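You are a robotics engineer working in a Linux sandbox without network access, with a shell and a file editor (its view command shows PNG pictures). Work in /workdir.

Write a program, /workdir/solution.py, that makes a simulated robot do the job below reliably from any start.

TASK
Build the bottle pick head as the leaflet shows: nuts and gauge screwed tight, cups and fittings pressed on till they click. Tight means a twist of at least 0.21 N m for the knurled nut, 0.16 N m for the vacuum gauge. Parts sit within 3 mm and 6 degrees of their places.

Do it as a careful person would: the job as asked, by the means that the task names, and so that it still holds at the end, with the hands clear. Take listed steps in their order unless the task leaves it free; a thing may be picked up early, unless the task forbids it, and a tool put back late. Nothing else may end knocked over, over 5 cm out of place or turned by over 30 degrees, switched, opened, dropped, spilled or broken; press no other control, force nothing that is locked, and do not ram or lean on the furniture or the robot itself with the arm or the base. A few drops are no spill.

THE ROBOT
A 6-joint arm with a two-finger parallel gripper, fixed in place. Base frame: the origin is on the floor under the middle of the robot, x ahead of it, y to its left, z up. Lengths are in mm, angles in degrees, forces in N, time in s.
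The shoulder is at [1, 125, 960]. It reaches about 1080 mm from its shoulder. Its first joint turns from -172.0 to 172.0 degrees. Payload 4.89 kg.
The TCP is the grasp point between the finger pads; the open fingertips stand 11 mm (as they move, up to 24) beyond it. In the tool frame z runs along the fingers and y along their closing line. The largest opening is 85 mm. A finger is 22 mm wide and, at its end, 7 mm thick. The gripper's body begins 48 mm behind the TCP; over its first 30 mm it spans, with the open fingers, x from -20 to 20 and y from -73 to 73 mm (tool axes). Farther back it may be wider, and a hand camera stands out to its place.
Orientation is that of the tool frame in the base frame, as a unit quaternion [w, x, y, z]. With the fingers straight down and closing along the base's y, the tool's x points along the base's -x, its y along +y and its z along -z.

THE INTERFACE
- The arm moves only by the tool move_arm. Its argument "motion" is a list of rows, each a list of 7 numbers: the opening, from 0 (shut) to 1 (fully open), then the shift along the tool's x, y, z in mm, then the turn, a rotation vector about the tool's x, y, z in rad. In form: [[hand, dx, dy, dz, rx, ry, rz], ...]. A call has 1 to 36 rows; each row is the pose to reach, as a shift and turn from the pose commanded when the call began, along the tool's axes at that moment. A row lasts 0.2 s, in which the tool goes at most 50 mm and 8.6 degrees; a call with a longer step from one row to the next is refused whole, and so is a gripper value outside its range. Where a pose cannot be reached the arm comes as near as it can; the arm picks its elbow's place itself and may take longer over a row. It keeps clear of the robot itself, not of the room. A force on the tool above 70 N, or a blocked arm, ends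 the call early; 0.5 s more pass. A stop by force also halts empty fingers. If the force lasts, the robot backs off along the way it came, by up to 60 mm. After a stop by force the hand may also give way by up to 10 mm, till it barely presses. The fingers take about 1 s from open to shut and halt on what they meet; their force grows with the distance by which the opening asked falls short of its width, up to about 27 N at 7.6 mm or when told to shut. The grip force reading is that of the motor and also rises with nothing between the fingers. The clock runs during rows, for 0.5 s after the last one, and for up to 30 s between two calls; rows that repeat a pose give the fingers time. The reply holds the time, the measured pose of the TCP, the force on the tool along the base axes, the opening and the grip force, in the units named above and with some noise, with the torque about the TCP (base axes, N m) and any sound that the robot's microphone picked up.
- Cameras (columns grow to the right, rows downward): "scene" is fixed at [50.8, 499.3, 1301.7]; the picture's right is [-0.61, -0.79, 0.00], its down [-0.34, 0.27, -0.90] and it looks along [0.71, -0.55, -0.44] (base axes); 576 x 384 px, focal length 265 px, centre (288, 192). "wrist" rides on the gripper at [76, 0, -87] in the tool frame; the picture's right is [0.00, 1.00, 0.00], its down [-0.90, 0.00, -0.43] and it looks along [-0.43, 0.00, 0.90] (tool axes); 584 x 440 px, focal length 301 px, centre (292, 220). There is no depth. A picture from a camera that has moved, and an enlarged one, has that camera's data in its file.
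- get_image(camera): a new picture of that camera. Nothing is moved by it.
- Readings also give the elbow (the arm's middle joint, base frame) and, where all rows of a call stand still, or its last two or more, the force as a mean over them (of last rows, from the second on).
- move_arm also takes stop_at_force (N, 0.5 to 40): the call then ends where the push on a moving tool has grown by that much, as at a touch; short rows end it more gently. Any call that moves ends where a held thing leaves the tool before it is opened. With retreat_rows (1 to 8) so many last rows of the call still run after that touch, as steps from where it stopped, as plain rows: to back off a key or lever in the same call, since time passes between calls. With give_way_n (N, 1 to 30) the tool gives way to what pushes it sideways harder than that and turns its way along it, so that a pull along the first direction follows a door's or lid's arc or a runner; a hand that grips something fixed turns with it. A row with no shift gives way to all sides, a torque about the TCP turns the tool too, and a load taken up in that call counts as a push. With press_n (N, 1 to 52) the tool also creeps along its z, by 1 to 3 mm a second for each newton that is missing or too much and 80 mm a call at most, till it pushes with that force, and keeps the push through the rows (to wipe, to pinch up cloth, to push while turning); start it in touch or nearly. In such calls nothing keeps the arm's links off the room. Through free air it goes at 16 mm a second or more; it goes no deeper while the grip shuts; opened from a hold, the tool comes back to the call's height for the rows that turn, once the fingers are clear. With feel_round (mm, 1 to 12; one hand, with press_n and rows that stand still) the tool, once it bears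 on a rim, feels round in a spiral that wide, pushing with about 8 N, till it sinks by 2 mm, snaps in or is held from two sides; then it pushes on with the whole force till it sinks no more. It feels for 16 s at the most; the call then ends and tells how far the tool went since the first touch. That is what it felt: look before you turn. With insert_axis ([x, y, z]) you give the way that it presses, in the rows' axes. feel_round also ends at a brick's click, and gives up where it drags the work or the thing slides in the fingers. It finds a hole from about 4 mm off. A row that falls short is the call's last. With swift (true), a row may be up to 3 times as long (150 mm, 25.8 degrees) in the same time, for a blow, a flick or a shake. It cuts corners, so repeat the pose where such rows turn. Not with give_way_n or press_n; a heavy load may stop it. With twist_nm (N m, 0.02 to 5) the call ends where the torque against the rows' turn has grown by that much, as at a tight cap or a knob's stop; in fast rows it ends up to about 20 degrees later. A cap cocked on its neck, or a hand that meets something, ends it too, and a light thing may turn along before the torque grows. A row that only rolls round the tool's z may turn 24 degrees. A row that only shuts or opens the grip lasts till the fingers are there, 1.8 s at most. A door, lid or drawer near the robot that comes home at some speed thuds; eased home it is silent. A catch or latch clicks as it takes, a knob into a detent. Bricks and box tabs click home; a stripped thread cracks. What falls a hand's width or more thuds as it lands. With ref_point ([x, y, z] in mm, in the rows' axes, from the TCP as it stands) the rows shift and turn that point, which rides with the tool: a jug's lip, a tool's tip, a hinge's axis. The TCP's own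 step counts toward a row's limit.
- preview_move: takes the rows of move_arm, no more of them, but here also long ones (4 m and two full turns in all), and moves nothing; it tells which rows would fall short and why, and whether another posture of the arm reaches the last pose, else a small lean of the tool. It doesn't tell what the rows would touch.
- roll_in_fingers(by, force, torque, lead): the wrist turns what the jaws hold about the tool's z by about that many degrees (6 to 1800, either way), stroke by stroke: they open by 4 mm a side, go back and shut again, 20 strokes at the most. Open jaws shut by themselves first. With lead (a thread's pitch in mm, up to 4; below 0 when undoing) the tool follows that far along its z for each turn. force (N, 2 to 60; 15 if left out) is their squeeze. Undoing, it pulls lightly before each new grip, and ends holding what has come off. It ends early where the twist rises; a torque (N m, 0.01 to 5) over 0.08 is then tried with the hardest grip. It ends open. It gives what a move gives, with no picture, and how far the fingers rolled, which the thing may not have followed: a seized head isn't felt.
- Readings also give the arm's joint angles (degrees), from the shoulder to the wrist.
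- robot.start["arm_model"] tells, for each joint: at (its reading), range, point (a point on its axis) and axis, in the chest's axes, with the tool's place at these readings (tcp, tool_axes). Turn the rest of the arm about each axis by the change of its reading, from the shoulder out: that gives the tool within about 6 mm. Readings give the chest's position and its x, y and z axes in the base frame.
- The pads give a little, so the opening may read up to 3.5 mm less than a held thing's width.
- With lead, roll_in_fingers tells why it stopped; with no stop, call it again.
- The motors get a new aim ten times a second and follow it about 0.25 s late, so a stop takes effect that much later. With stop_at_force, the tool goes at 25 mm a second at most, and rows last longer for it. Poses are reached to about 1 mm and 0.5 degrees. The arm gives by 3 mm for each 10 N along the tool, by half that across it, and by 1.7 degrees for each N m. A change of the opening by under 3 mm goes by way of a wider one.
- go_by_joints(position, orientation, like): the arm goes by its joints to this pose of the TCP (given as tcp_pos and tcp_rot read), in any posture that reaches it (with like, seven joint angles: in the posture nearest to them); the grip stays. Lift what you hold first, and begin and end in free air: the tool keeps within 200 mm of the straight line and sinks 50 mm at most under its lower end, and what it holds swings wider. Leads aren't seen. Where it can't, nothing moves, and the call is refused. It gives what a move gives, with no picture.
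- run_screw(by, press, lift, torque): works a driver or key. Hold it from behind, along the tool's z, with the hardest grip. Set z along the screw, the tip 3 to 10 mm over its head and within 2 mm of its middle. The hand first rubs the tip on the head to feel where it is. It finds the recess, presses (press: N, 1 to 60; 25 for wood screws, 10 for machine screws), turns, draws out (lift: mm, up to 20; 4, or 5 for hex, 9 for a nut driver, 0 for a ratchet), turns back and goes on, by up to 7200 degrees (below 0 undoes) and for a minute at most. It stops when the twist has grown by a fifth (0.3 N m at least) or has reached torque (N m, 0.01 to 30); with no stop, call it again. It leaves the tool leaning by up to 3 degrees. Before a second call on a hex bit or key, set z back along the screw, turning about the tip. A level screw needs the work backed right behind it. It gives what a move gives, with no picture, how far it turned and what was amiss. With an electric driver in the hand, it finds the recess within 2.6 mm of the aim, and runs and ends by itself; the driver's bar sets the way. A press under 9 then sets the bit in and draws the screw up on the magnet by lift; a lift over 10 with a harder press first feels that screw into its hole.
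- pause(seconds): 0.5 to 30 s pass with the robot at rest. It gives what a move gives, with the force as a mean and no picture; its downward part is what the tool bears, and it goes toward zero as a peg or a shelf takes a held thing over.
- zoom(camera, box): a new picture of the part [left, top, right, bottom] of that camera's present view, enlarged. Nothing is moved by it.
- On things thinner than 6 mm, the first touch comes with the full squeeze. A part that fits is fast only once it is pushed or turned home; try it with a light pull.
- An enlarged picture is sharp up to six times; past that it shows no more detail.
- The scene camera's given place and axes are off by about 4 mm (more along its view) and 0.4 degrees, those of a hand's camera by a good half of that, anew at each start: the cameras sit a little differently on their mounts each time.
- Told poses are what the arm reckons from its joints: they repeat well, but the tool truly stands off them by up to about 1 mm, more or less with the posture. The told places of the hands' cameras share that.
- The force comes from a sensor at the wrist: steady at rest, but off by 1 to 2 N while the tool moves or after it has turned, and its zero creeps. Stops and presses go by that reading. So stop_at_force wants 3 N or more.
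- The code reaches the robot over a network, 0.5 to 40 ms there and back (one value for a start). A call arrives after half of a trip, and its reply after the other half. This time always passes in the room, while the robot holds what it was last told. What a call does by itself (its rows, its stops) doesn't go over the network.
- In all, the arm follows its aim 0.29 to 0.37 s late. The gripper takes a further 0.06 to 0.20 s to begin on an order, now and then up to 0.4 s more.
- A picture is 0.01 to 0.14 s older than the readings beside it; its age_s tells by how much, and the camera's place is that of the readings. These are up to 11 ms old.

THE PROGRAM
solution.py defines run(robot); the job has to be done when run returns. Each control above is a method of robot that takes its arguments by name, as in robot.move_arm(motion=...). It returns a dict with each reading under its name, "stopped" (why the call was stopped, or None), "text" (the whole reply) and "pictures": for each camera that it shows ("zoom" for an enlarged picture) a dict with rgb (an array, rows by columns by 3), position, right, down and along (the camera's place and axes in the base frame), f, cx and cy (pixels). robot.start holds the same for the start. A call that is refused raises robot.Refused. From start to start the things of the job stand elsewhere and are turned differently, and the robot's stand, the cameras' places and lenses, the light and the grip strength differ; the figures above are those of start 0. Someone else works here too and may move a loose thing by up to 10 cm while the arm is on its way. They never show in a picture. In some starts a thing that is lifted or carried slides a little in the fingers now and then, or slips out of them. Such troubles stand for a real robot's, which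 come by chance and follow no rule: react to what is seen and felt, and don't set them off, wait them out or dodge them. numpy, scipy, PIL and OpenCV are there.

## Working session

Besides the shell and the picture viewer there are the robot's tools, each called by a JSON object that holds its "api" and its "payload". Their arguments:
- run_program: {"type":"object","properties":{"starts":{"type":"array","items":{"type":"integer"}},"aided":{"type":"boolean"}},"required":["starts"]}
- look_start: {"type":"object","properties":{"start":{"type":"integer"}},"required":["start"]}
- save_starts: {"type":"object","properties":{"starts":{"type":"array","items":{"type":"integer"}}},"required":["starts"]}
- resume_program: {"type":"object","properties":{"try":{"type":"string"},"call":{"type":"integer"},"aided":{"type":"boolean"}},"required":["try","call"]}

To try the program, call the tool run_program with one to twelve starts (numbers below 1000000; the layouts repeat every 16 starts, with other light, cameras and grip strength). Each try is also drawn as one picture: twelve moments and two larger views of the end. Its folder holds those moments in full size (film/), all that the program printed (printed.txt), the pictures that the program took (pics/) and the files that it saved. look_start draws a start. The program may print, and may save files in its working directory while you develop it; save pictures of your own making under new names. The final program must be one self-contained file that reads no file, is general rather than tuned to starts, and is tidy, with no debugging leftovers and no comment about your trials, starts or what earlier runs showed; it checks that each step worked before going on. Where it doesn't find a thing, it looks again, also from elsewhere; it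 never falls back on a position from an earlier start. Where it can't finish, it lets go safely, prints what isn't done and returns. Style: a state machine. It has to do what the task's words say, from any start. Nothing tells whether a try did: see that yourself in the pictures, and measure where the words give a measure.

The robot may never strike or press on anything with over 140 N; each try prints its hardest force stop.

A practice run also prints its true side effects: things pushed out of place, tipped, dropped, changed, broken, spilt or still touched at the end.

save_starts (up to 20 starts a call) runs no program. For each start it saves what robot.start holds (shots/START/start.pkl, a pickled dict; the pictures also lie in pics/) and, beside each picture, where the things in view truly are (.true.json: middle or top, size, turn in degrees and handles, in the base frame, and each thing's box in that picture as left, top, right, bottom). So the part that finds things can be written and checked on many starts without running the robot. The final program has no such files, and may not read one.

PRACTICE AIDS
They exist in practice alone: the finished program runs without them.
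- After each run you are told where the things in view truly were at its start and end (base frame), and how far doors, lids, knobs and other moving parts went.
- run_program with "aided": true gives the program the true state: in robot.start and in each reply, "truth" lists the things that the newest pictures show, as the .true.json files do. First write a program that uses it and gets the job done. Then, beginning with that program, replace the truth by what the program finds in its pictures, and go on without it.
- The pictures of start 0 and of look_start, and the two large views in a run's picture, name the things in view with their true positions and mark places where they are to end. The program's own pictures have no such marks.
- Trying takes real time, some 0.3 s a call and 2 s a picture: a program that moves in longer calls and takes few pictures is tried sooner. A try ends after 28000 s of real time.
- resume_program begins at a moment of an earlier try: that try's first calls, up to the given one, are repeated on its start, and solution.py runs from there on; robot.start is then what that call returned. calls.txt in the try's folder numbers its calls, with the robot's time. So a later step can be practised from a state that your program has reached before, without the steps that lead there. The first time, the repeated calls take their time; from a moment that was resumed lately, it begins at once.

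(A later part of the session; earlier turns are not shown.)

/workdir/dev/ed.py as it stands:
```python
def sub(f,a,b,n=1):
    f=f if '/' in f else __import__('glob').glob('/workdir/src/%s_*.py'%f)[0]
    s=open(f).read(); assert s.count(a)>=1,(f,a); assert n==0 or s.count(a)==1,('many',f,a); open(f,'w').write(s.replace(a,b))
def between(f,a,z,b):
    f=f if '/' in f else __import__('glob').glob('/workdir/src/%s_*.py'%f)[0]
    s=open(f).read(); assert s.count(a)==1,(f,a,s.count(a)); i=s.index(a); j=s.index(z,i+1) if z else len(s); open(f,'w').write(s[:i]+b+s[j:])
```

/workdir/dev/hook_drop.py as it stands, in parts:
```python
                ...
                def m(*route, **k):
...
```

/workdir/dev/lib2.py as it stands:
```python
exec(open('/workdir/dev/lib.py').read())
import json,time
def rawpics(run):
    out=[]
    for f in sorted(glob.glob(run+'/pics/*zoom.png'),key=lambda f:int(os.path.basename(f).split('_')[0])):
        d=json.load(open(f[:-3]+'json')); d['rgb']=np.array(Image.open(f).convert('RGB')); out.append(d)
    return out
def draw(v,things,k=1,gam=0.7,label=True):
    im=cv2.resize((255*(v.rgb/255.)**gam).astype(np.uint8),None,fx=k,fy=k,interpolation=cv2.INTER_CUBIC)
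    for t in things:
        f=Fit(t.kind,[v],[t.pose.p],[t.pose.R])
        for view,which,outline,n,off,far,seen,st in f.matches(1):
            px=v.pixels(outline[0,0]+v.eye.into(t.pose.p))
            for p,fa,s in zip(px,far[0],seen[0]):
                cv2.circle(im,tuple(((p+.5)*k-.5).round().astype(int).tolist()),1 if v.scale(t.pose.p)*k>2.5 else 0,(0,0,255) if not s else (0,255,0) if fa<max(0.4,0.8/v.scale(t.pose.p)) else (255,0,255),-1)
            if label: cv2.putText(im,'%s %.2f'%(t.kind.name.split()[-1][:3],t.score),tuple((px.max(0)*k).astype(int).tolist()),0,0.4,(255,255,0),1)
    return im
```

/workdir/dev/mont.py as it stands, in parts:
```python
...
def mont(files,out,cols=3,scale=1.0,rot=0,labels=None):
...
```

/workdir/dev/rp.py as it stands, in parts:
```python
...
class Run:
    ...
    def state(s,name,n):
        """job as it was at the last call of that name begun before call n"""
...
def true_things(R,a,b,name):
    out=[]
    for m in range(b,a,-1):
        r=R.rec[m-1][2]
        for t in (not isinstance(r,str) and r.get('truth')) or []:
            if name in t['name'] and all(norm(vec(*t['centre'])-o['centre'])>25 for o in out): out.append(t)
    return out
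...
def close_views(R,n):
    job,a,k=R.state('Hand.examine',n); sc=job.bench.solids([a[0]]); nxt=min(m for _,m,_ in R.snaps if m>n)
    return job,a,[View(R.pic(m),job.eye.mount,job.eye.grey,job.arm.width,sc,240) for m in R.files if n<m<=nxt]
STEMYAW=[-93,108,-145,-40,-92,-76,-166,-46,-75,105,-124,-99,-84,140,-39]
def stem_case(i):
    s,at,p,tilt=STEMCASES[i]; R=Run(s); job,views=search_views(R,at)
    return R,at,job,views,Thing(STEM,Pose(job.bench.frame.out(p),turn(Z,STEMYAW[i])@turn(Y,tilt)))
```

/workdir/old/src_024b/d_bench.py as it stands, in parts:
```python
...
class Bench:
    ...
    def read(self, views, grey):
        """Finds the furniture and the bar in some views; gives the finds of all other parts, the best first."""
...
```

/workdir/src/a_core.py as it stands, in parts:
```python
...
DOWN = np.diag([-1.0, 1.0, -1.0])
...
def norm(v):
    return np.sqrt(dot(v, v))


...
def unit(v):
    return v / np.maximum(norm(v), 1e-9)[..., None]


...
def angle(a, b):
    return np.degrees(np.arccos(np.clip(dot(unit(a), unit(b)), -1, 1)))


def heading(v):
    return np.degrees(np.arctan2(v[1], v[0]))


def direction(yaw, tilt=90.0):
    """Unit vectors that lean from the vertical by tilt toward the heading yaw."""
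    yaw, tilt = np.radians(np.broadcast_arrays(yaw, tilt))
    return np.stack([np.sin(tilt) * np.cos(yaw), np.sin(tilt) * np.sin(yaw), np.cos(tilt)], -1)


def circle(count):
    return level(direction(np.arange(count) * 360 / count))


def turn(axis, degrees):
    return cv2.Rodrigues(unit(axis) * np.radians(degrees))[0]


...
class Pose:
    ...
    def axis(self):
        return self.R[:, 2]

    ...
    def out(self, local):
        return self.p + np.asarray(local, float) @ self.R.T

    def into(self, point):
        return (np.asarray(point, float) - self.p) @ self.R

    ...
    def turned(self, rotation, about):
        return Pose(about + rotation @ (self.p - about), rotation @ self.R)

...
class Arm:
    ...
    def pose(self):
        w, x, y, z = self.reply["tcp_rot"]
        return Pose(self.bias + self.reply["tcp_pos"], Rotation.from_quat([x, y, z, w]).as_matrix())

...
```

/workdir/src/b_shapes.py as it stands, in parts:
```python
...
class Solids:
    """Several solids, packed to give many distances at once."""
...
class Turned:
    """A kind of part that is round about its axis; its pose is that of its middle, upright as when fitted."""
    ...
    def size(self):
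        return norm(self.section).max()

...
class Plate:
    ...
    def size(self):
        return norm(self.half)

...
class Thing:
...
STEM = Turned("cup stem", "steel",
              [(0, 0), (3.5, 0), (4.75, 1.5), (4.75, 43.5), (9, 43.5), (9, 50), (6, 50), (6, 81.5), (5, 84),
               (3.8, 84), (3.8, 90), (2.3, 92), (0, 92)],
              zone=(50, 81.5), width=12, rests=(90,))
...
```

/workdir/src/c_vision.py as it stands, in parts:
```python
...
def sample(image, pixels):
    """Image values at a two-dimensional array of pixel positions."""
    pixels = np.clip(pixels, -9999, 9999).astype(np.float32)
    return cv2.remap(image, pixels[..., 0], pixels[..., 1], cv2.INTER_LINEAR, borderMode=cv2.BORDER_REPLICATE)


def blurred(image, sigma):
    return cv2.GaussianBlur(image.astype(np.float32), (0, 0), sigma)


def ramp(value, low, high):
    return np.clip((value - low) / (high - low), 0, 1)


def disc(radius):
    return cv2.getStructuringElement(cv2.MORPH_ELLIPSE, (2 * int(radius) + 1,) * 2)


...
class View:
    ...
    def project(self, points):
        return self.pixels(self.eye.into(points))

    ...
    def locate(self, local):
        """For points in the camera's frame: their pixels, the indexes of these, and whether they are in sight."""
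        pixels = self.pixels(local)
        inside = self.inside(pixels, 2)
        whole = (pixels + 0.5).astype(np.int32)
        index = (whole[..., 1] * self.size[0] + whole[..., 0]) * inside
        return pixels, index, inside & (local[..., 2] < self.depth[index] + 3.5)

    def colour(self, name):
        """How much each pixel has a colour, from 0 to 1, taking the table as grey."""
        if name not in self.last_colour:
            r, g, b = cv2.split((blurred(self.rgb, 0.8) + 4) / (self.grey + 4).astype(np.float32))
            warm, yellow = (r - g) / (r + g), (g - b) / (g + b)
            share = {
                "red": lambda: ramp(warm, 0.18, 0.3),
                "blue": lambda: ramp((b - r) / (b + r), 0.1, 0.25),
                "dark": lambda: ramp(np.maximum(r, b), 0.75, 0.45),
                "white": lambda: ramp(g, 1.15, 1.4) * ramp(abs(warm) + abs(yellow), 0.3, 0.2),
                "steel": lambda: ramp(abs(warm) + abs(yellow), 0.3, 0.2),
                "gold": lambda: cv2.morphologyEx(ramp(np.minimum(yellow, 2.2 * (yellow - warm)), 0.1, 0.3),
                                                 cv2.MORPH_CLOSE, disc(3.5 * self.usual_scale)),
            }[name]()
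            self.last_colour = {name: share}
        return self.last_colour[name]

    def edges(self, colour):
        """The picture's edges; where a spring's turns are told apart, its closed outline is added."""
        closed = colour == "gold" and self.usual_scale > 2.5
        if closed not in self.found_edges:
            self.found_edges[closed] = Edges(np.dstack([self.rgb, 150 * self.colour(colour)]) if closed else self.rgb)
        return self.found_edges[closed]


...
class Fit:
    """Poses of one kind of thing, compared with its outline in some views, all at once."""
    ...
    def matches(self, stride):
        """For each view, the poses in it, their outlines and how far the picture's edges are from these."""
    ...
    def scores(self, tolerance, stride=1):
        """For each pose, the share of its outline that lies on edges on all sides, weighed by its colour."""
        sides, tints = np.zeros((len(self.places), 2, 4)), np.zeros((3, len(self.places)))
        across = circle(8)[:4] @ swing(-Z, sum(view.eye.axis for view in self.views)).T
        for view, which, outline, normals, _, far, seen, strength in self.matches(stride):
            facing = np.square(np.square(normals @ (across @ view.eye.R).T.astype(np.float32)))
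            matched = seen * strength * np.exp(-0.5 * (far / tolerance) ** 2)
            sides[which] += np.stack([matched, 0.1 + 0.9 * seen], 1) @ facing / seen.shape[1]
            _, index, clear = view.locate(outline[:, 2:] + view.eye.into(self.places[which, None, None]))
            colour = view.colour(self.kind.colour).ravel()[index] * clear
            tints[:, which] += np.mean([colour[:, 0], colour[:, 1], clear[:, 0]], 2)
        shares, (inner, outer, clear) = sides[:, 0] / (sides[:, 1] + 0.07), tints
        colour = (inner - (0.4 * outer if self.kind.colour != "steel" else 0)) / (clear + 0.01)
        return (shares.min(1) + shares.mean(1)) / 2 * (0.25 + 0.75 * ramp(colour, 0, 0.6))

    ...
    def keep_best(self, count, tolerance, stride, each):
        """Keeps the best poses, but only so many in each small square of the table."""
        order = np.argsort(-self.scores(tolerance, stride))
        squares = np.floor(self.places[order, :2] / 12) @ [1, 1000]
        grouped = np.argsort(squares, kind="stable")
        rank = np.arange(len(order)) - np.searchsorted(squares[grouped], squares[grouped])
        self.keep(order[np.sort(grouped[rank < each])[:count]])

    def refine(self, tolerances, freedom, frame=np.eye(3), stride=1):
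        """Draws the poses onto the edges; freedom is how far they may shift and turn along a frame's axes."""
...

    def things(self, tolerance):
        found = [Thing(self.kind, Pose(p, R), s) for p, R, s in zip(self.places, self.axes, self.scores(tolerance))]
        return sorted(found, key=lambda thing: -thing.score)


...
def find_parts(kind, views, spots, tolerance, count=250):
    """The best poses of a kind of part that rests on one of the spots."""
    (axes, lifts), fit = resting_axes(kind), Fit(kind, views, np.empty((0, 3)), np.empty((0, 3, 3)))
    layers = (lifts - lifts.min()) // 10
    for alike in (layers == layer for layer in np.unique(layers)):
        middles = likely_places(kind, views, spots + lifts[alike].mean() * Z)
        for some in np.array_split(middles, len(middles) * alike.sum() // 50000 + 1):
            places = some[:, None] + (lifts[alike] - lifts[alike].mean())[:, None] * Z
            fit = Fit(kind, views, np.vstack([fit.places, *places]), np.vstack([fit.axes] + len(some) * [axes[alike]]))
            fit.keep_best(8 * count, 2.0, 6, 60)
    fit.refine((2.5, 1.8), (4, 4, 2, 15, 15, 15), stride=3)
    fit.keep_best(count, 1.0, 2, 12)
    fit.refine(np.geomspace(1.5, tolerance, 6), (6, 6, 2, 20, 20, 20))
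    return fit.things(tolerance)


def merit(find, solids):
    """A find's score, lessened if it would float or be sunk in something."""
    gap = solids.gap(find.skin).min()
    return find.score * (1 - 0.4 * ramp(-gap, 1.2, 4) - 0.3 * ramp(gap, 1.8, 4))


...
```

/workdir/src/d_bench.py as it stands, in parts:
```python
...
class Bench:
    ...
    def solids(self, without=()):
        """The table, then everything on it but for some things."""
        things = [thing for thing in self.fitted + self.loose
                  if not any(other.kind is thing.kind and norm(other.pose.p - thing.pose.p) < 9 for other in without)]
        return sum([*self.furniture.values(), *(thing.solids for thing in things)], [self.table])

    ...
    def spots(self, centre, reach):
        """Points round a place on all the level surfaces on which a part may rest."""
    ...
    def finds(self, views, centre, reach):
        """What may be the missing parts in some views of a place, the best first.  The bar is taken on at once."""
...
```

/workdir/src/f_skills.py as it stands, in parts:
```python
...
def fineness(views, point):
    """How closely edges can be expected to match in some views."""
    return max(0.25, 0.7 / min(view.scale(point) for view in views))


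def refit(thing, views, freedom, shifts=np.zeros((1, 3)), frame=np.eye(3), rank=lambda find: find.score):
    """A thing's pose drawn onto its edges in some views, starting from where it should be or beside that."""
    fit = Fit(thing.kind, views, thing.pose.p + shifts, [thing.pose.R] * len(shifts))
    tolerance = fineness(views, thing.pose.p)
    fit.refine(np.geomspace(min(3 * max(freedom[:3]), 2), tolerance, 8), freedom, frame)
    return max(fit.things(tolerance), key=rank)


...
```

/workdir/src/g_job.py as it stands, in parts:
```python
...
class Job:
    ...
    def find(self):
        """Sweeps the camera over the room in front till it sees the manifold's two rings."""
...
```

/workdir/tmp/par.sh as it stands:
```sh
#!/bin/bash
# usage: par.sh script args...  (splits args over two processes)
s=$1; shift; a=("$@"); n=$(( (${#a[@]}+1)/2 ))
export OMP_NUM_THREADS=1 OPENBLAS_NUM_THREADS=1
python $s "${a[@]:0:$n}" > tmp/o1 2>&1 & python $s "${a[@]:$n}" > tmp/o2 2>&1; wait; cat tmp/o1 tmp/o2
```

View /workdir/tmp/m.png

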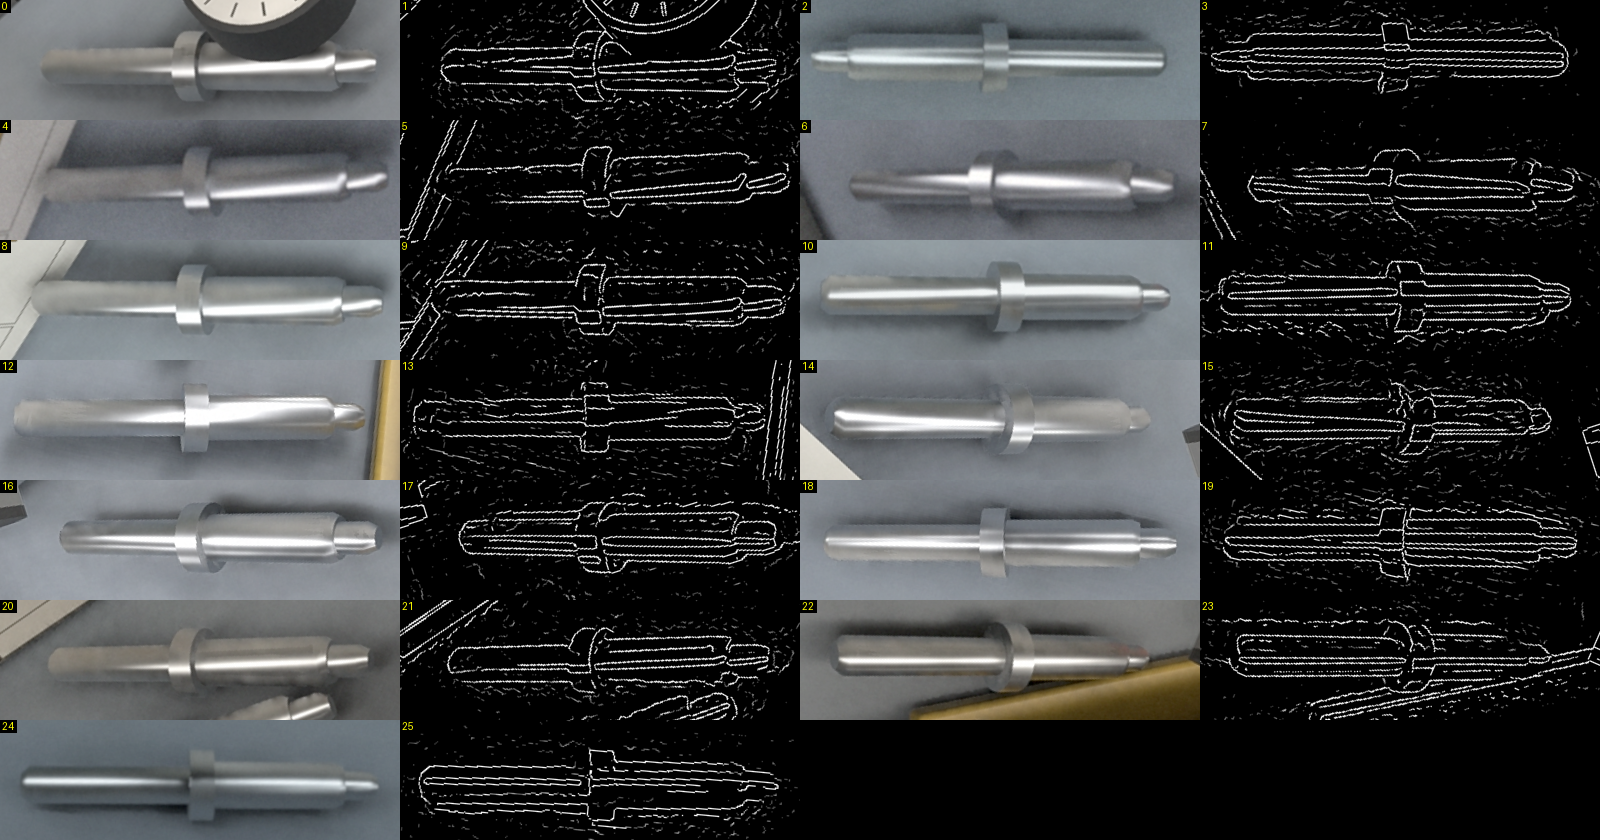

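```bash
cd /workdir && sed -i 's/STEMYAW=\[-93,108,/STEMYAW=[-93,-72,/' dev/rp.py && cp -r src old/src_0800 && python - <<'E'
exec(open('dev/ed.py').read())
between('b','        sight, points, tangents = direction(0, np.clip(slope, 1, 179)), [], []','        points, tangents = np.vstack(points), np.vstack(tangents)','''        sight, points, tangents = direction(0, np.clip(slope, 1, 179)), [], []
        normals = unit(np.roll(self.section, -1, 0) - self.section)[:, ::-1] * [1, -1]
        for a, b, before, normal in zip(self.section, np.roll(self.section, -1, 0), np.roll(normals, 1, 0), normals):
            spokes = circle(int(7 * a[0]) + 1)
            if before @ normal > 0.3:  # a blunt corner shows only where it is the outline
                facing = np.array([n[0] * spokes @ sight + n[1] * sight[2] for n in (before, normal)])
                spokes = spokes[facing.min(0) < 0.05]
            if a[0] > 0:
                points.append(a[0] * spokes + a[1] * Z)
                tangents.append(np.cross(Z, spokes))
            if normal[0] * sight[0] > abs(normal[1] * sight[2]):
                yaw = np.degrees(np.arccos(-normal[1] * sight[2] / (normal[0] * sight[0])))
                for spoke in direction([yaw, -yaw]):
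                    points.append(np.linspace(a, b, int(1.6 * norm(b - a)) + 2)[1:-1] @ [spoke, Z])
                    tangents.append(np.tile(unit(b - a) @ [spoke, Z], (len(points[-1]), 1)))
''')
E
cat > tmp/t36.py <<'E'
exec(open('/workdir/dev/rp.py').read())
NS=[265,593,248,551,451,594,365,556,746,1045,584,699,603]
ims=[]
for i in range(13):
    R,at,job,views,t=stem_case(i); j,a,vs=close_views(R,NS[i])
    sh=np.vstack([0*Z,circle(4)*1.0])
    f=max((refit(Thing(STEM,t.pose.turned(turn(Z,y),t.pose.p)),vs,(.5,.5,.5,1,1,1),sh) for y in (-2,0,2)),key=lambda t:t.score)
    g=Fit(STEM,views,[f.pose.p],[f.pose.R]); g.refine((.8,.6,.6),(.5,.5,.5,1,1,1))
    print(i,'close %.2f far %.2f'%(f.score,g.scores(.6)[0]),(f.pose.p-t.pose.p).round(1),round(heading(f.pose.axis),1),round(f.tilt,1))
    v=vs[i%len(vs)]; c=v.project(t.pose.p); d=v.project(t.pose.out([0,0,20]))-c; M=cv2.getRotationMatrix2D(tuple(map(float,c*2)),heading(d),.8); M[:,2]+=[260,70]-c*2
    ims+=[cv2.warpAffine(draw(v,[f],2,label=False),M,(520,140))]
mont(ims,'tmp/m.png',3,1)
E
python tmp/t36.py
```

```text
0 close 0.32 far 0.35 [-1.1  1.1 -0.1] -93.1 89.9
1 close 0.30 far 0.21 [-0.5 -1.3  0.1] -72.4 89.9
2 close 0.36 far 0.31 [-0.8 -0.1  0.3] -143.1 90.2
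3 close 0.24 far 0.25 [-1.6 -0.4  0.2] -39.6 89.9
4 close 0.42 far 0.35 [0.5 1.  0.6] -93.0 95.3
5 close 0.40 far 0.45 [0.9 0.1 0.4] -76.5 90.0
6 close 0.21 far 0.26 [ 1.2 -0.4  0.1] -165.3 89.9
7 close 0.37 far 0.34 [ 0.5 -0.6 -0.3] -46.6 89.3
8 close 0.37 far 0.32 [ 0.8 -0.  -0.2] -75.3 89.9
9 close 0.25 far 0.32 [ 0.9 -1.   0.1] 104.8 90.1
10 close 0.35 far 0.17 [-0.   1.4  0.5] -123.4 89.8
11 close 0.34 far 0.33 [ 0.9 -0.2  0.7] -99.6 89.8
12 close 0.33 far 0.34 [-1.4  0.1 -0.2] -84.4 89.6
```

View /workdir/tmp/m.png

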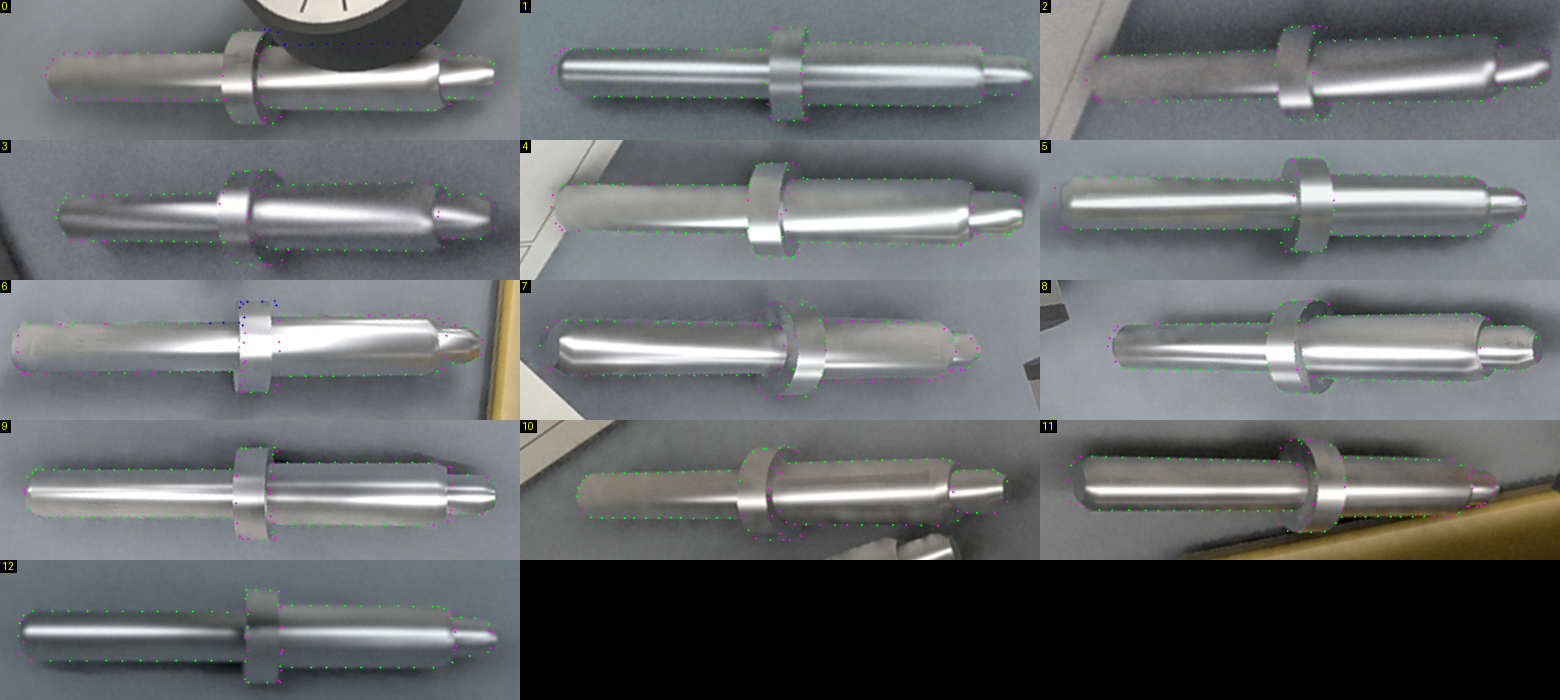

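```bash
cd /workdir && cat > tmp/t37.py <<'E'
exec(open('/workdir/dev/rp.py').read())
NS=[265,593,248,551,451,594,365,556,746,1045,584,699,603]
D=[]
for i in range(13):
    R,at,job,views,t=stem_case(i); j,a,vs=close_views(R,NS[i])
    sh=np.vstack([0*Z,circle(4)*1.0])
    f=max((refit(Thing(STEM,t.pose.turned(turn(Z,y),t.pose.p)),vs,(.5,.5,.5,1,1,1),sh) for y in (-2,0,2)),key=lambda t:t.score)
    D.append((f,vs))
# accumulate edge evidence over (r,z): silhouette plane and ring points
zs=np.arange(-4,97,.1); rs=np.arange(0,12,.1); S=np.zeros((len(rs),len(zs))); G=S.copy()
for f,vs in D:
  for v in vs:
    e=v.edges('steel'); im=np.zeros((v.size[1]*3,v.size[0]*3),np.float32); p=np.clip(((e.points[1:]+.5)*3-.5).round().astype(int),0,v.size*3-1); im[p[:,1],p[:,0]]=e.strength[1:]; im=blurred(im,1.5)
    ax=f.pose.axis; side=unit(np.cross(ax,v.eye.p-f.pose.p)); front=np.cross(side,ax)
    for s in (1,-1):
        P=f.pose.p+(zs-46)[None,:,None]*ax+s*rs[:,None,None]*side; S+=sample(im,(v.project(P)+.5)*3-.5)
    for a in np.radians(np.arange(-60,61,10)):
        P=f.pose.p+(zs-46)[None,:,None]*ax+rs[:,None,None]*(np.cos(a)*front+np.sin(a)*side); G+=sample(im,(v.project(P)+.5)*3-.5)
out=[]
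for A in (S,G):
    A=cv2.resize((255*np.clip(A/np.percentile(A,99.8),0,1)).astype(np.uint8),None,fx=1.5,fy=1.5)[::-1]; A=np.dstack([A]*3).copy()
    for z in range(0,95,2):
        x=int((z+4)*15); cv2.line(A,(x,0),(x,12 if z%10 else 180),(255,80,80),1)
        if z%10==0: cv2.putText(A,str(z),(x+2,24),0,.4,(255,255,0))
    for r in range(0,12,2): cv2.line(A,(0,179-r*15),(30,179-r*15),(255,80,80),1); cv2.line(A,(1485,179-r*15),(1515,179-r*15),(255,80,80),1)
    out.append(A)
Image.fromarray(np.vstack(out)).save('tmp/m.png')
for a,b in((5,40),(45,49),(53,80),(85,89)): m=S[:,(zs>a)&(zs<b)].mean(1); m[:30]=0; print(a,b,rs[m.argmax()])
for r,a,b in((9,41,46),(9,47,53),(3,-3,3),(5,81,87),(2,89,95)): m=G[int(r*10)]*((zs>a)&(zs<b)); print(r,zs[m.argmax()])
E
python tmp/t37.py
```

```text
5 40 4.800000000000001
45 49 8.9
53 80 6.0
85 89 3.8000000000000003
9 43.600000000000044
9 49.80000000000005
3 0.4000000000000039
5 83.80000000000008
2 92.20000000000009
```

View /workdir/tmp/m.png

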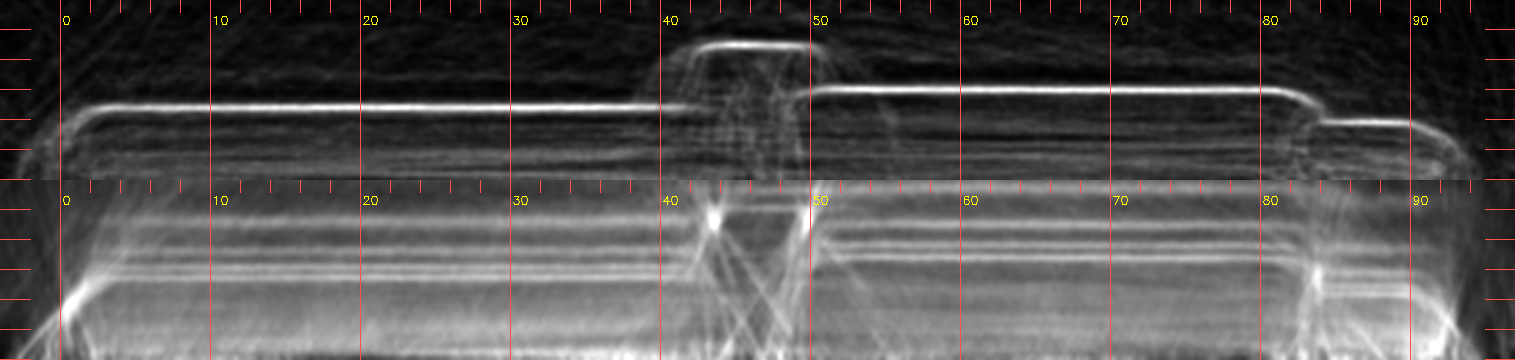

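```bash
cd /workdir && cat > tmp/t38.py <<'E'
exec(open('/workdir/dev/rp.py').read())
NS=[265,593,248,551,451,594,365,556,746,1045,584,699,603]
D=[]
for i in range(13):
    R,at,job,views,t=stem_case(i); j,a,vs=close_views(R,NS[i])
    sh=np.vstack([0*Z,circle(4)*1.0])
    f=max((refit(Thing(STEM,t.pose.turned(turn(Z,y),t.pose.p)),vs,(1,1,1,2,2,2),sh) for y in (-2,0,2)),key=lambda t:t.score)
    D.append((f,vs))
def kind(x): return Turned('cup stem','steel',[(0,0),(x[0],0),(4.8,x[1]),(4.8,x[2]),(x[3],x[2]),(x[3],x[4]),(6,x[4]),(6,x[5]),(x[6],x[7]),(3.8,x[7]),(3.8,x[8]),(x[9],92),(0,92)],(50,82),12,(90,))
def sc(x):
    k=kind(x); return np.array([refit(Thing(k,f.pose),vs,(.3,.3,.3,1,1,1),np.array([-.5,0,.5])[:,None]*f.pose.axis).score for f,vs in D])
print(sc([3.5,1.5,43.5,9,50,81.5,5,84,90,2.3]).round(2))
x=np.array([2.8,2.2,44,8.9,50,82,4.5,84,90.5,2.5]); b=sc(x).mean(); print(sc(x).round(2))
for st in (.5,.25):
  for j in range(len(x)):
    for d in (st,-st):
        y=x.copy(); y[j]+=d; s=sc(y).mean()
        if s>b+.002: x,b=y,s
  print(x.tolist(),b,sc(x).round(2))
E
time python tmp/t38.py
```

```text
[0.44 0.32 0.38 0.28 0.43 0.4  0.32 0.36 0.37 0.37 0.38 0.36 0.34]
[0.44 0.31 0.41 0.3  0.48 0.48 0.36 0.43 0.45 0.45 0.41 0.42 0.34]
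[2.3, 2.2, 44.0, 8.9, 50.0, 82.0, 4.5, 84.0, 90.5, 2.5] 0.4187007439284937 [0.51 0.32 0.39 0.29 0.47 0.49 0.36 0.42 0.48 0.46 0.43 0.46 0.37]
[2.3, 2.45, 44.0, 8.9, 50.0, 82.0, 4.5, 84.0, 90.5, 2.5] 0.4241655725095884 [0.51 0.31 0.42 0.31 0.49 0.49 0.36 0.42 0.48 0.46 0.42 0.46 0.37]
real	0m28.693s
user	0m28.557s
sys	0m0.479s
```

```bash
cd /workdir && python - <<'E'
exec(open('dev/ed.py').read())
between('b','              [(0, 0), (3.5, 0), (4.75, 1.5), (4.75, 43.5)','NUT = ','''              [(0, 0), (2.3, 0), (4.8, 2.5), (4.8, 44), (8.9, 44), (8.9, 50), (6, 50), (6, 82), (4.5, 84), (3.8, 84),
               (3.8, 90.5), (2.5, 92), (0, 92)],
              zone=(50, 82), width=12, rests=(90,))
''')
E
cat > tmp/t39.py <<'E'
exec(open('/workdir/dev/rp.py').read())
def feats(t,views,tol):
    f=Fit(STEM,views,[t.pose.p],[t.pose.R]); M=[];A=[];S=[]
    for view,which,outline,normals,_,far,seen,strength in f.matches(1):
        M.append((seen*strength*np.exp(-.5*(far/tol)**2))[0]); S.append((.1+.9*seen)[0]); A.append(abs(outline[0,1]@(t.pose.axis@view.eye.R))>.7)
    M,A,S=map(np.hstack,(M,A,S)); return 'all %.2f long %.2f cross %.2f seen %.2f nlong %.2f'%(M.sum()/S.sum(),M[A].sum()/S[A].sum(),M[~A].sum()/S[~A].sum(),S.mean(),A.mean())
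_fp=find_parts; F=[]
def find_parts(*a): r=_fp(*a); F[:]=r; return r
for s in sys.argv[1:]:
    R=Run(s); seen=[]
    for nm,n,_ in R.snaps:
        if nm!='Hand.examine': continue
        job,a,k=R.state('Hand.examine',n)
        if a[0].kind is not STEM or k or a[0].tilt<3 or any(norm(a[0].pose.p-p)<15 for p in seen): continue
        seen.append(a[0].pose.p)
        if len(seen)>9: break
        j,a,vs=close_views(R,n)
        if len(vs)<2: continue
        c=a[0].pose.p; tol=fineness(vs,c); S=Solids(job.bench.solids([a[0]]))
        r=max([refit(a[0],vs,(5,5,5,12,12,12),np.arange(-3,13,3)[:,None]*Z)]+find_parts(STEM,vs,job.bench.spots(c,14),tol,80),key=lambda f:merit(f,S))
        tt=true_things(R,n,n+12,'stem'); d=min([norm(r.pose.p-t['centre']) for t in tt]+[999])
        print(s,n,'TRUE ' if d<3 else 'near ' if d<30 else 'false',job.bench.frame.into(r.pose.p).round(),'tilt %.0f s%.2f m%.2f'%(r.tilt,r.score,merit(r,S)),feats(r,vs,tol),flush=True)
E
time tmp/par.sh tmp/t39.py 97 100 102 98 103 104 105 111 | sort -k3,3 -s
```

```text
97 265 TRUE  [182.  63. -43.] tilt 90 s0.51 m0.51 all 0.70 long 0.81 cross 0.51 seen 0.91 nlong 0.65
100 593 TRUE  [152. 222. -43.] tilt 90 s0.32 m0.32 all 0.46 long 0.54 cross 0.33 seen 1.00 nlong 0.63
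102 248 TRUE  [206.   3. -43.] tilt 90 s0.15 m0.15 all 0.18 long 0.19 cross 0.16 seen 1.00 nlong 0.64
103 451 TRUE  [224. -16. -42.] tilt 95 s0.49 m0.49 all 0.69 long 0.79 cross 0.50 seen 1.00 nlong 0.64
103 594 TRUE  [143. -84. -43.] tilt 90 s0.50 m0.50 all 0.69 long 0.82 cross 0.47 seen 1.00 nlong 0.64
104 365 TRUE  [140.  50. -43.] tilt 90 s0.36 m0.22 all 0.51 long 0.60 cross 0.31 seen 0.82 nlong 0.64
97 415 false [ 57. 140.  38.] tilt 143 s0.14 m0.10 all 0.16 long 0.23 cross 0.06 seen 0.94 nlong 0.60
97 421 false [49. 75. 67.] tilt 92 s0.13 m0.13 all 0.14 long 0.16 cross 0.12 seen 1.00 nlong 0.59
97 433 false [260.  79. -21.] tilt 53 s0.13 m0.13 all 0.15 long 0.09 cross 0.27 seen 1.00 nlong 0.64
97 482 false [  67. -138.   46.] tilt 13 s0.18 m0.18 all 0.20 long 0.23 cross 0.15 seen 0.59 nlong 0.61
97 515 false [47. 25. 76.] tilt 91 s0.12 m0.12 all 0.12 long 0.12 cross 0.13 seen 1.00 nlong 0.60
97 604 false [ 48. -24.  74.] tilt 100 s0.12 m0.11 all 0.15 long 0.16 cross 0.13 seen 1.00 nlong 0.65
100 264 false [261. 221.  -7.] tilt 167 s0.19 m0.19 all 0.24 long 0.32 cross 0.15 seen 1.00 nlong 0.56
100 581 false [ 52. 132.  42.] tilt 99 s0.10 m0.08 all 0.12 long 0.14 cross 0.09 seen 0.98 nlong 0.64
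100 618 false [ 51. 138.  70.] tilt 154 s0.08 m0.08 all 0.10 long 0.13 cross 0.05 seen 0.95 nlong 0.59
100 636 false [ 46. 126.  46.] tilt 1 s0.11 m0.11 all 0.13 long 0.18 cross 0.06 seen 0.96 nlong 0.57
100 689 false [256. 111. -20.] tilt 49 s0.15 m0.15 all 0.21 long 0.28 cross 0.12 seen 1.00 nlong 0.56
100 695 false [257. 262.  -9.] tilt 154 s0.17 m0.17 all 0.20 long 0.26 cross 0.11 seen 1.00 nlong 0.57
102 230 false [-21.  75.  37.] tilt 143 s0.14 m0.14 all 0.18 long 0.19 cross 0.17 seen 1.00 nlong 0.58
102 236 false [-13.  98.  36.] tilt 142 s0.11 m0.10 all 0.15 long 0.20 cross 0.08 seen 1.00 nlong 0.59
102 242 false [64.  0. 43.] tilt 155 s0.09 m0.09 all 0.14 long 0.16 cross 0.13 seen 0.98 nlong 0.58
102 291 false [276. 143. -16.] tilt 142 s0.19 m0.18 all 0.23 long 0.31 cross 0.12 seen 1.00 nlong 0.57
102 297 false [255. 233. -10.] tilt 153 s0.16 m0.16 all 0.17 long 0.23 cross 0.10 seen 1.00 nlong 0.55
102 303 false [262. 277. -10.] tilt 155 s0.17 m0.17 all 0.23 long 0.32 cross 0.12 seen 1.00 nlong 0.56
102 309 false [270. 239.  -9.] tilt 152 s0.14 m0.14 all 0.18 long 0.20 cross 0.17 seen 1.00 nlong 0.56
102 315 false [276.  15. -15.] tilt 142 s0.12 m0.12 all 0.14 long 0.19 cross 0.08 seen 1.00 nlong 0.58
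98 385 false [26. 66. 45.] tilt 12 s0.12 m0.12 all 0.14 long 0.17 cross 0.11 seen 1.00 nlong 0.54
98 397 false [ 46. 138.  66.] tilt 143 s0.14 m0.14 all 0.18 long 0.28 cross 0.05 seen 0.99 nlong 0.57
98 550 false [-31.  84.   2.] tilt 2 s0.14 m0.14 all 0.16 long 0.18 cross 0.12 seen 1.00 nlong 0.57
98 556 false [-24.  89.  42.] tilt 29 s0.15 m0.15 all 0.17 long 0.11 cross 0.23 seen 1.00 nlong 0.55
98 562 false [ 53. 144.  38.] tilt 39 s0.15 m0.12 all 0.20 long 0.27 cross 0.11 seen 0.98 nlong 0.56
98 649 false [18. 67. 43.] tilt 153 s0.13 m0.13 all 0.17 long 0.16 cross 0.18 seen 1.00 nlong 0.57
98 655 false [40. 24. 64.] tilt 11 s0.13 m0.13 all 0.15 long 0.15 cross 0.14 seen 0.95 nlong 0.59
103 345 false [-33.  62.   1.] tilt 165 s0.17 m0.16 all 0.23 long 0.33 cross 0.10 seen 0.90 nlong 0.55
103 351 false [-52.  -4.  24.] tilt 141 s0.13 m0.13 all 0.19 long 0.21 cross 0.15 seen 0.99 nlong 0.60
103 357 false [-48. -41.  24.] tilt 142 s0.12 m0.12 all 0.18 long 0.22 cross 0.12 seen 0.99 nlong 0.58
103 363 false [ 20. -29.  43.] tilt 27 s0.10 m0.10 all 0.16 long 0.20 cross 0.11 seen 1.00 nlong 0.53
103 406 false [236. 160. -22.] tilt 126 s0.15 m0.15 all 0.16 long 0.11 cross 0.26 seen 1.00 nlong 0.62
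104 347 false [ 22. -24.  55.] tilt 153 s0.14 m0.12 all 0.17 long 0.20 cross 0.14 seen 0.98 nlong 0.57
104 353 false [137.  16. -29.] tilt 64 s0.11 m0.11 all 0.11 long 0.12 cross 0.10 seen 1.00 nlong 0.58
104 359 false [-37. -65. -22.] tilt 54 s0.09 m0.09 all 0.13 long 0.17 cross 0.07 seen 1.00 nlong 0.60
104 412 false [ 274. -119.  -10.] tilt 151 s0.23 m0.23 all 0.25 long 0.36 cross 0.12 seen 1.00 nlong 0.55
104 418 false [272. 158. -15.] tilt 39 s0.18 m0.18 all 0.21 long 0.25 cross 0.16 seen 1.00 nlong 0.55
104 424 false [263. 139.  -9.] tilt 154 s0.24 m0.24 all 0.29 long 0.36 cross 0.20 seen 1.00 nlong 0.56
104 430 false [275. 180. -14.] tilt 39 s0.19 m0.19 all 0.22 long 0.23 cross 0.22 seen 1.00 nlong 0.56
104 442 false [264. 115. -16.] tilt 140 s0.33 m0.33 all 0.36 long 0.40 cross 0.32 seen 0.65 nlong 0.58
105 232 false [239. 157.  -7.] tilt 15 s0.17 m0.17 all 0.20 long 0.22 cross 0.19 seen 1.00 nlong 0.59
105 244 false [ 1. 90. -1.] tilt 152 s0.17 m0.10 all 0.26 long 0.26 cross 0.25 seen 0.73 nlong 0.56
105 250 false [229. -23. -10.] tilt 155 s0.19 m0.19 all 0.25 long 0.36 cross 0.08 seen 0.99 nlong 0.62
105 295 false [ 232. -115.  -10.] tilt 25 s0.13 m0.13 all 0.16 long 0.22 cross 0.09 seen 1.00 nlong 0.54
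105 301 false [245. 176. -14.] tilt 38 s0.16 m0.16 all 0.19 long 0.23 cross 0.13 seen 1.00 nlong 0.59
105 307 false [245. 194.  -7.] tilt 169 s0.17 m0.17 all 0.17 long 0.23 cross 0.10 seen 1.00 nlong 0.58
105 313 false [ 229. -104.  -39.] tilt 99 s0.13 m0.13 all 0.16 long 0.19 cross 0.11 seen 1.00 nlong 0.64
105 319 false [233. 161. -15.] tilt 39 s0.16 m0.16 all 0.21 long 0.22 cross 0.20 seen 1.00 nlong 0.58
105 325 false [216. 149. -14.] tilt 144 s0.14 m0.14 all 0.29 long 0.39 cross 0.14 seen 1.00 nlong 0.59
111 325 false [200. 183.  -7.] tilt 14 s0.12 m0.12 all 0.15 long 0.23 cross 0.05 seen 1.00 nlong 0.56
111 331 false [196. 178.  -6.] tilt 166 s0.13 m0.13 all 0.15 long 0.21 cross 0.08 seen 1.00 nlong 0.56
111 343 false [200. 170.  -6.] tilt 14 s0.13 m0.13 all 0.15 long 0.22 cross 0.06 seen 1.00 nlong 0.57
111 382 false [224. 135.  -6.] tilt 1 s0.20 m0.20 all 0.24 long 0.31 cross 0.15 seen 1.00 nlong 0.57
111 388 false [ 265. -189.  -15.] tilt 36 s0.12 m0.12 all 0.16 long 0.19 cross 0.12 seen 0.93 nlong 0.57
111 394 false [236. 114.  -5.] tilt 179 s0.19 m0.19 all 0.22 long 0.29 cross 0.13 seen 1.00 nlong 0.58
111 400 false [ 265. -154.  -37.] tilt 77 s0.13 m0.13 all 0.17 long 0.18 cross 0.13 seen 1.00 nlong 0.64
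111 406 false [248. -21.  -6.] tilt 165 s0.15 m0.15 all 0.24 long 0.31 cross 0.14 seen 1.00 nlong 0.58
97 476 near  [ 63. -25.  47.] tilt 2 s0.17 m0.16 all 0.20 long 0.22 cross 0.16 seen 0.91 nlong 0.57
97 558 near  [72. 80.  9.] tilt 93 s0.14 m0.14 all 0.19 long 0.24 cross 0.08 seen 0.92 nlong 0.65
100 587 near  [54. 33.  1.] tilt 171 s0.15 m0.09 all 0.19 long 0.29 cross 0.07 seen 0.38 nlong 0.57
100 630 near  [33. 89. 38.] tilt 40 s0.11 m0.11 all 0.13 long 0.17 cross 0.09 seen 0.94 nlong 0.56
98 391 near  [ 89. 214.  11.] tilt 4 s0.18 m0.18 all 0.20 long 0.28 cross 0.10 seen 1.00 nlong 0.57
98 403 near  [ 84. 220.   9.] tilt 28 s0.14 m0.14 all 0.19 long 0.26 cross 0.11 seen 1.00 nlong 0.54
103 412 near  [ 43. 309.   8.] tilt 155 s0.09 m0.09 all 0.12 long 0.15 cross 0.09 seen 0.88 nlong 0.58
103 418 near  [ 55. 385.  23.] tilt 170 s0.26 m0.26 all 0.30 long 0.31 cross 0.29 seen 0.71 nlong 0.60
111 337 near  [ 44. 343.  12.] tilt 10 s0.19 m0.19 all 0.21 long 0.26 cross 0.15 seen 1.00 nlong 0.57
real	0m45.043s
user	1m25.377s
sys	0m0.893s
```

```bash
cd /workdir && python - <<'E'
exec(open('dev/ed.py').read())
sub('c','''                "steel": lambda: ramp(abs(warm) + abs(yellow), 0.3, 0.2),
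''','''                "steel": lambda: neutral * ramp(cv2.morphologyEx(np.log(g), cv2.MORPH_GRADIENT, brush), 0.1, 0.2),
''')
sub('c','''                "white": lambda: ramp(g, 1.15, 1.4) * ramp(abs(warm) + abs(yellow), 0.3, 0.2),
''','''                "white": lambda: neutral * ramp(g, 1.15, 1.4),
''')
sub('c','''cv2.MORPH_CLOSE, disc(3.5 * self.usual_scale)),''','''cv2.MORPH_CLOSE, brush),''')
sub('c','''(g - b) / (g + b)
''','''(g - b) / (g + b)
            neutral, brush = ramp(abs(warm) + abs(yellow), 0.3, 0.2), disc(3.5 * self.usual_scale)
''')
sub('c','''        colour = (inner - (0.4 * outer if self.kind.colour != "steel" else 0)) / (clear + 0.01)
''','''        if self.kind is STEM:  # where it lies it mirrors the table, and less of its outline shows
            shares, outer = shares * (1 + 0.35 * ramp(abs(self.axes[:, 2, 2:]), 0.5, 0.25)), 0
        colour = (inner - 0.4 * outer) / (clear + 0.01)
''')
sub('c','''    def things(self, tolerance):''','''    def shaken(self, copies):
        """These poses and others near them, some end for end, in case they have caught on the wrong edges."""
        scatter = np.random.default_rng(0).normal(size=(2, copies, len(self.places), 3))
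        scatter[:, 0] = 0
        axes = np.vstack([self.axes @ DOWN if copy % 2 else self.axes for copy in range(copies)])
        turns = Rotation.from_rotvec(np.vstack(scatter[1]) * 1.5 / self.kind.size).as_matrix()
        return Fit(self.kind, self.views, np.vstack(self.places + 1.5 * scatter[0]), turns @ axes)

    def things(self, tolerance):''')
sub('c','''    fit.refine(np.geomspace(1.5, tolerance, 6), (6, 6, 2, 20, 20, 20))
    return fit.things(tolerance)
''','''    fit.refine(np.geomspace(1.5, tolerance, 6), (6, 6, 2, 20, 20, 20))
    for _ in range(2 if kind is STEM else 0):
        fit.keep_best(count // 5, tolerance, 1, 3)
        fit = fit.shaken(30)
        fit.refine(np.geomspace(1.0, tolerance, 4), (3, 3, 3, 5, 5, 5))
    return fit.things(tolerance)
''')
sub('c','''    gap = solids.gap(find.skin).min()
    return''','''    if find.kind is STEM and find.tilt < 20:
        return find.score
    gap = solids.gap(find.skin).min()
    return''')
sub('c','''lessened if it would float or be sunk in something."""''','''lessened if it would float or be sunk in something; an upright stem is in a hole."""''')
E
cat > tmp/t40.py <<'E'
exec(open('/workdir/dev/rp.py').read())
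NS=[265,593,248,551,451,594,365,556,746,1045,584,699,603,391,337]
for i in map(int,sys.argv[1:]):
    R,at,job,views,t=stem_case(i); B=job.bench; t0=time.time()
    fs=B.finds(views,job.scene,170); t1=time.time()
    def d(f): return 's%.2f[%s]'%(f.score,'%.0f/%.0f'%(norm(f.pose.p-t.pose.p),angle(f.pose.axis,t.pose.axis)) if norm(f.pose.p-t.pose.p)<30 else 'x%.0f'%f.tilt)
    j,a,vs=close_views(R,NS[i]); c=a[0].pose.p; tol=fineness(vs,c); S=Solids(j.bench.solids([a[0]]))
    r=max([refit(a[0],vs,(5,5,5,12,12,12),np.arange(-3,13,3)[:,None]*Z)]+find_parts(STEM,vs,j.bench.spots(c,14),tol,80),key=lambda f:merit(f,S))
    print(i,'off',(B.frame.into(t.pose.p)-B.frame.into(job.scene)).round()[:2],'far %.0fs'%(t1-t0),*[d(f) for f in fs if f.kind is STEM],'| close %.0fs'%(time.time()-t1),d(r),flush=True)
E
time tmp/par.sh tmp/t40.py $(seq 0 14)
```

```text
0 off [ 99. -34.] far 21s s0.53[3/0] s0.31[x85] s0.28[x76] s0.27[x87] | close 2s s0.70[3/0]
1 off [ 7. 37.] far 11s s0.36[x96] s0.36[2/1] s0.27[x153] s0.24[x80] | close 2s s0.43[1/0]
2 off [139. -76.] far 17s s0.43[0/2] s0.29[x18] s0.23[x18] s0.23[x93] | close 2s s0.58[1/2]
3 off [24. 51.] far 11s s0.33[2/0] s0.32[x97] s0.28[x156] s0.26[x19] s0.25[x8] | close 2s s0.42[2/1]
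4 off [172. -95.] far 20s s0.39[3/176] s0.28[x94] s0.26[x100] s0.24[x84] | close 2s s0.67[2/1]
5 off [ 24. -16.] far 14s s0.61[1/1] s0.31[x90] s0.30[x20] s0.24[x18] | close 1s s0.67[1/1]
6 off [ 87. -28.] far 19s s0.34[x98] s0.25[x83] s0.21[x97] s0.20[x20] | close 2s s0.48[2/0]
7 off [ 1. 43.] far 12s s0.46[1/1] s0.44[x92] s0.34[x104] s0.27[x93] s0.20[x89] | close 1s s0.57[1/0]
8 off [-14.  90.] far 15s s0.51[1/1] s0.46[x91] s0.36[x98] s0.32[x89] s0.24[x172] | close 2s s0.66[1/0]
9 off [4. 3.] far 14s s0.44[2/2] s0.37[x78] s0.35[x102] s0.34[x80] | close 2s s0.62[2/0]
10 off [ 82. -73.] far 21s s0.54[2/0] s0.37[x96] s0.34[x95] s0.33[x167] | close 2s s0.57[2/1]
11 off [-33.  57.] far 18s s0.54[1/1] s0.35[x87] s0.33[x99] s0.29[x14] | close 2s s0.61[1/1]
12 off [-6. 35.] far 12s s0.46[2/1] s0.42[x98] s0.30[x14] s0.24[x104] | close 1s s0.51[2/1]
13 off [-41.  19.] far 13s s0.33[x106] s0.33[12/3] s0.29[x80] s0.28[x91] | close 2s s0.20[12/5]
14 off [-17.  21.] far 9s s0.41[x161] s0.40[6/1] s0.24[x27] s0.22[x100] | close 1s s0.20[12/8]
real	2m21.045s
user	4m10.949s
sys	0m2.422s
```

```bash
cd /workdir && cat > tmp/t41.py <<'E'
exec(open('/workdir/dev/rp.py').read())
ims=[]
for i in map(int,sys.argv[1:]):
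    R,at,job,views,t=stem_case(i); B=job.bench
    fs=[f for f in B.finds(views,job.scene,170) if f.kind is STEM and norm(f.pose.p-t.pose.p)>8][:2]
    for f in fs:
        print(i,B.frame.into(f.pose.p).round(),(f.pose.axis@B.frame.R).round(2),round(f.score,2))
        vs=sorted(views,key=lambda v:-v.locate(v.eye.into(f.skin))[2].mean())
        print([round(v.locate(v.eye.into(f.skin))[2].mean(),2) for v in vs])
        for v in vs[:2]: ims.append(cv2.getRectSubPix(draw(v,[f],2,label=False),(320,320),tuple(map(float,2*v.project(f.pose.p)))))
mont(ims,'tmp/m.png',4,.9)
E
python tmp/t41.py 7 8 12
```

```text
7 [141.  50. -43.] [-0.97 -0.25 -0.03] 0.44
[np.float64(1.0), np.float64(1.0), np.float64(1.0), np.float64(0.52), np.float64(0.3), np.float64(0.03), np.float64(0.0), np.float64(0.0)]
7 [ 47. 148.  58.] [ 0.1  -0.97 -0.24] 0.34
[np.float64(1.0), np.float64(0.88), np.float64(0.86), np.float64(0.82), np.float64(0.0), np.float64(0.0), np.float64(0.0), np.float64(0.0)]
8 [144. 238. -43.] [ 0.74 -0.68 -0.03] 0.46
[np.float64(1.0), np.float64(0.85), np.float64(0.85), np.float64(0.37), np.float64(0.02), np.float64(0.0), np.float64(0.0), np.float64(0.0)]
8 [ 81. -94. -37.] [ 0.01 -0.99 -0.15] 0.36
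[np.float64(0.99), np.float64(0.16), np.float64(0.08), np.float64(0.0), np.float64(0.0), np.float64(0.0), np.float64(0.0), np.float64(0.0)]
12 [42. 78. 72.] [ 0.06 -0.99 -0.13] 0.42
[np.float64(0.99), np.float64(0.99), np.float64(0.94), np.float64(0.64), np.float64(0.0), np.float64(0.0), np.float64(0.0), np.float64(0.0)]
12 [ 4. 85.  6.] [-0.14 -0.19  0.97] 0.3
[np.float64(0.68), np.float64(0.68), np.float64(0.66), np.float64(0.66), np.float64(0.0), np.float64(0.0), np.float64(0.0), np.float64(0.0)]
```

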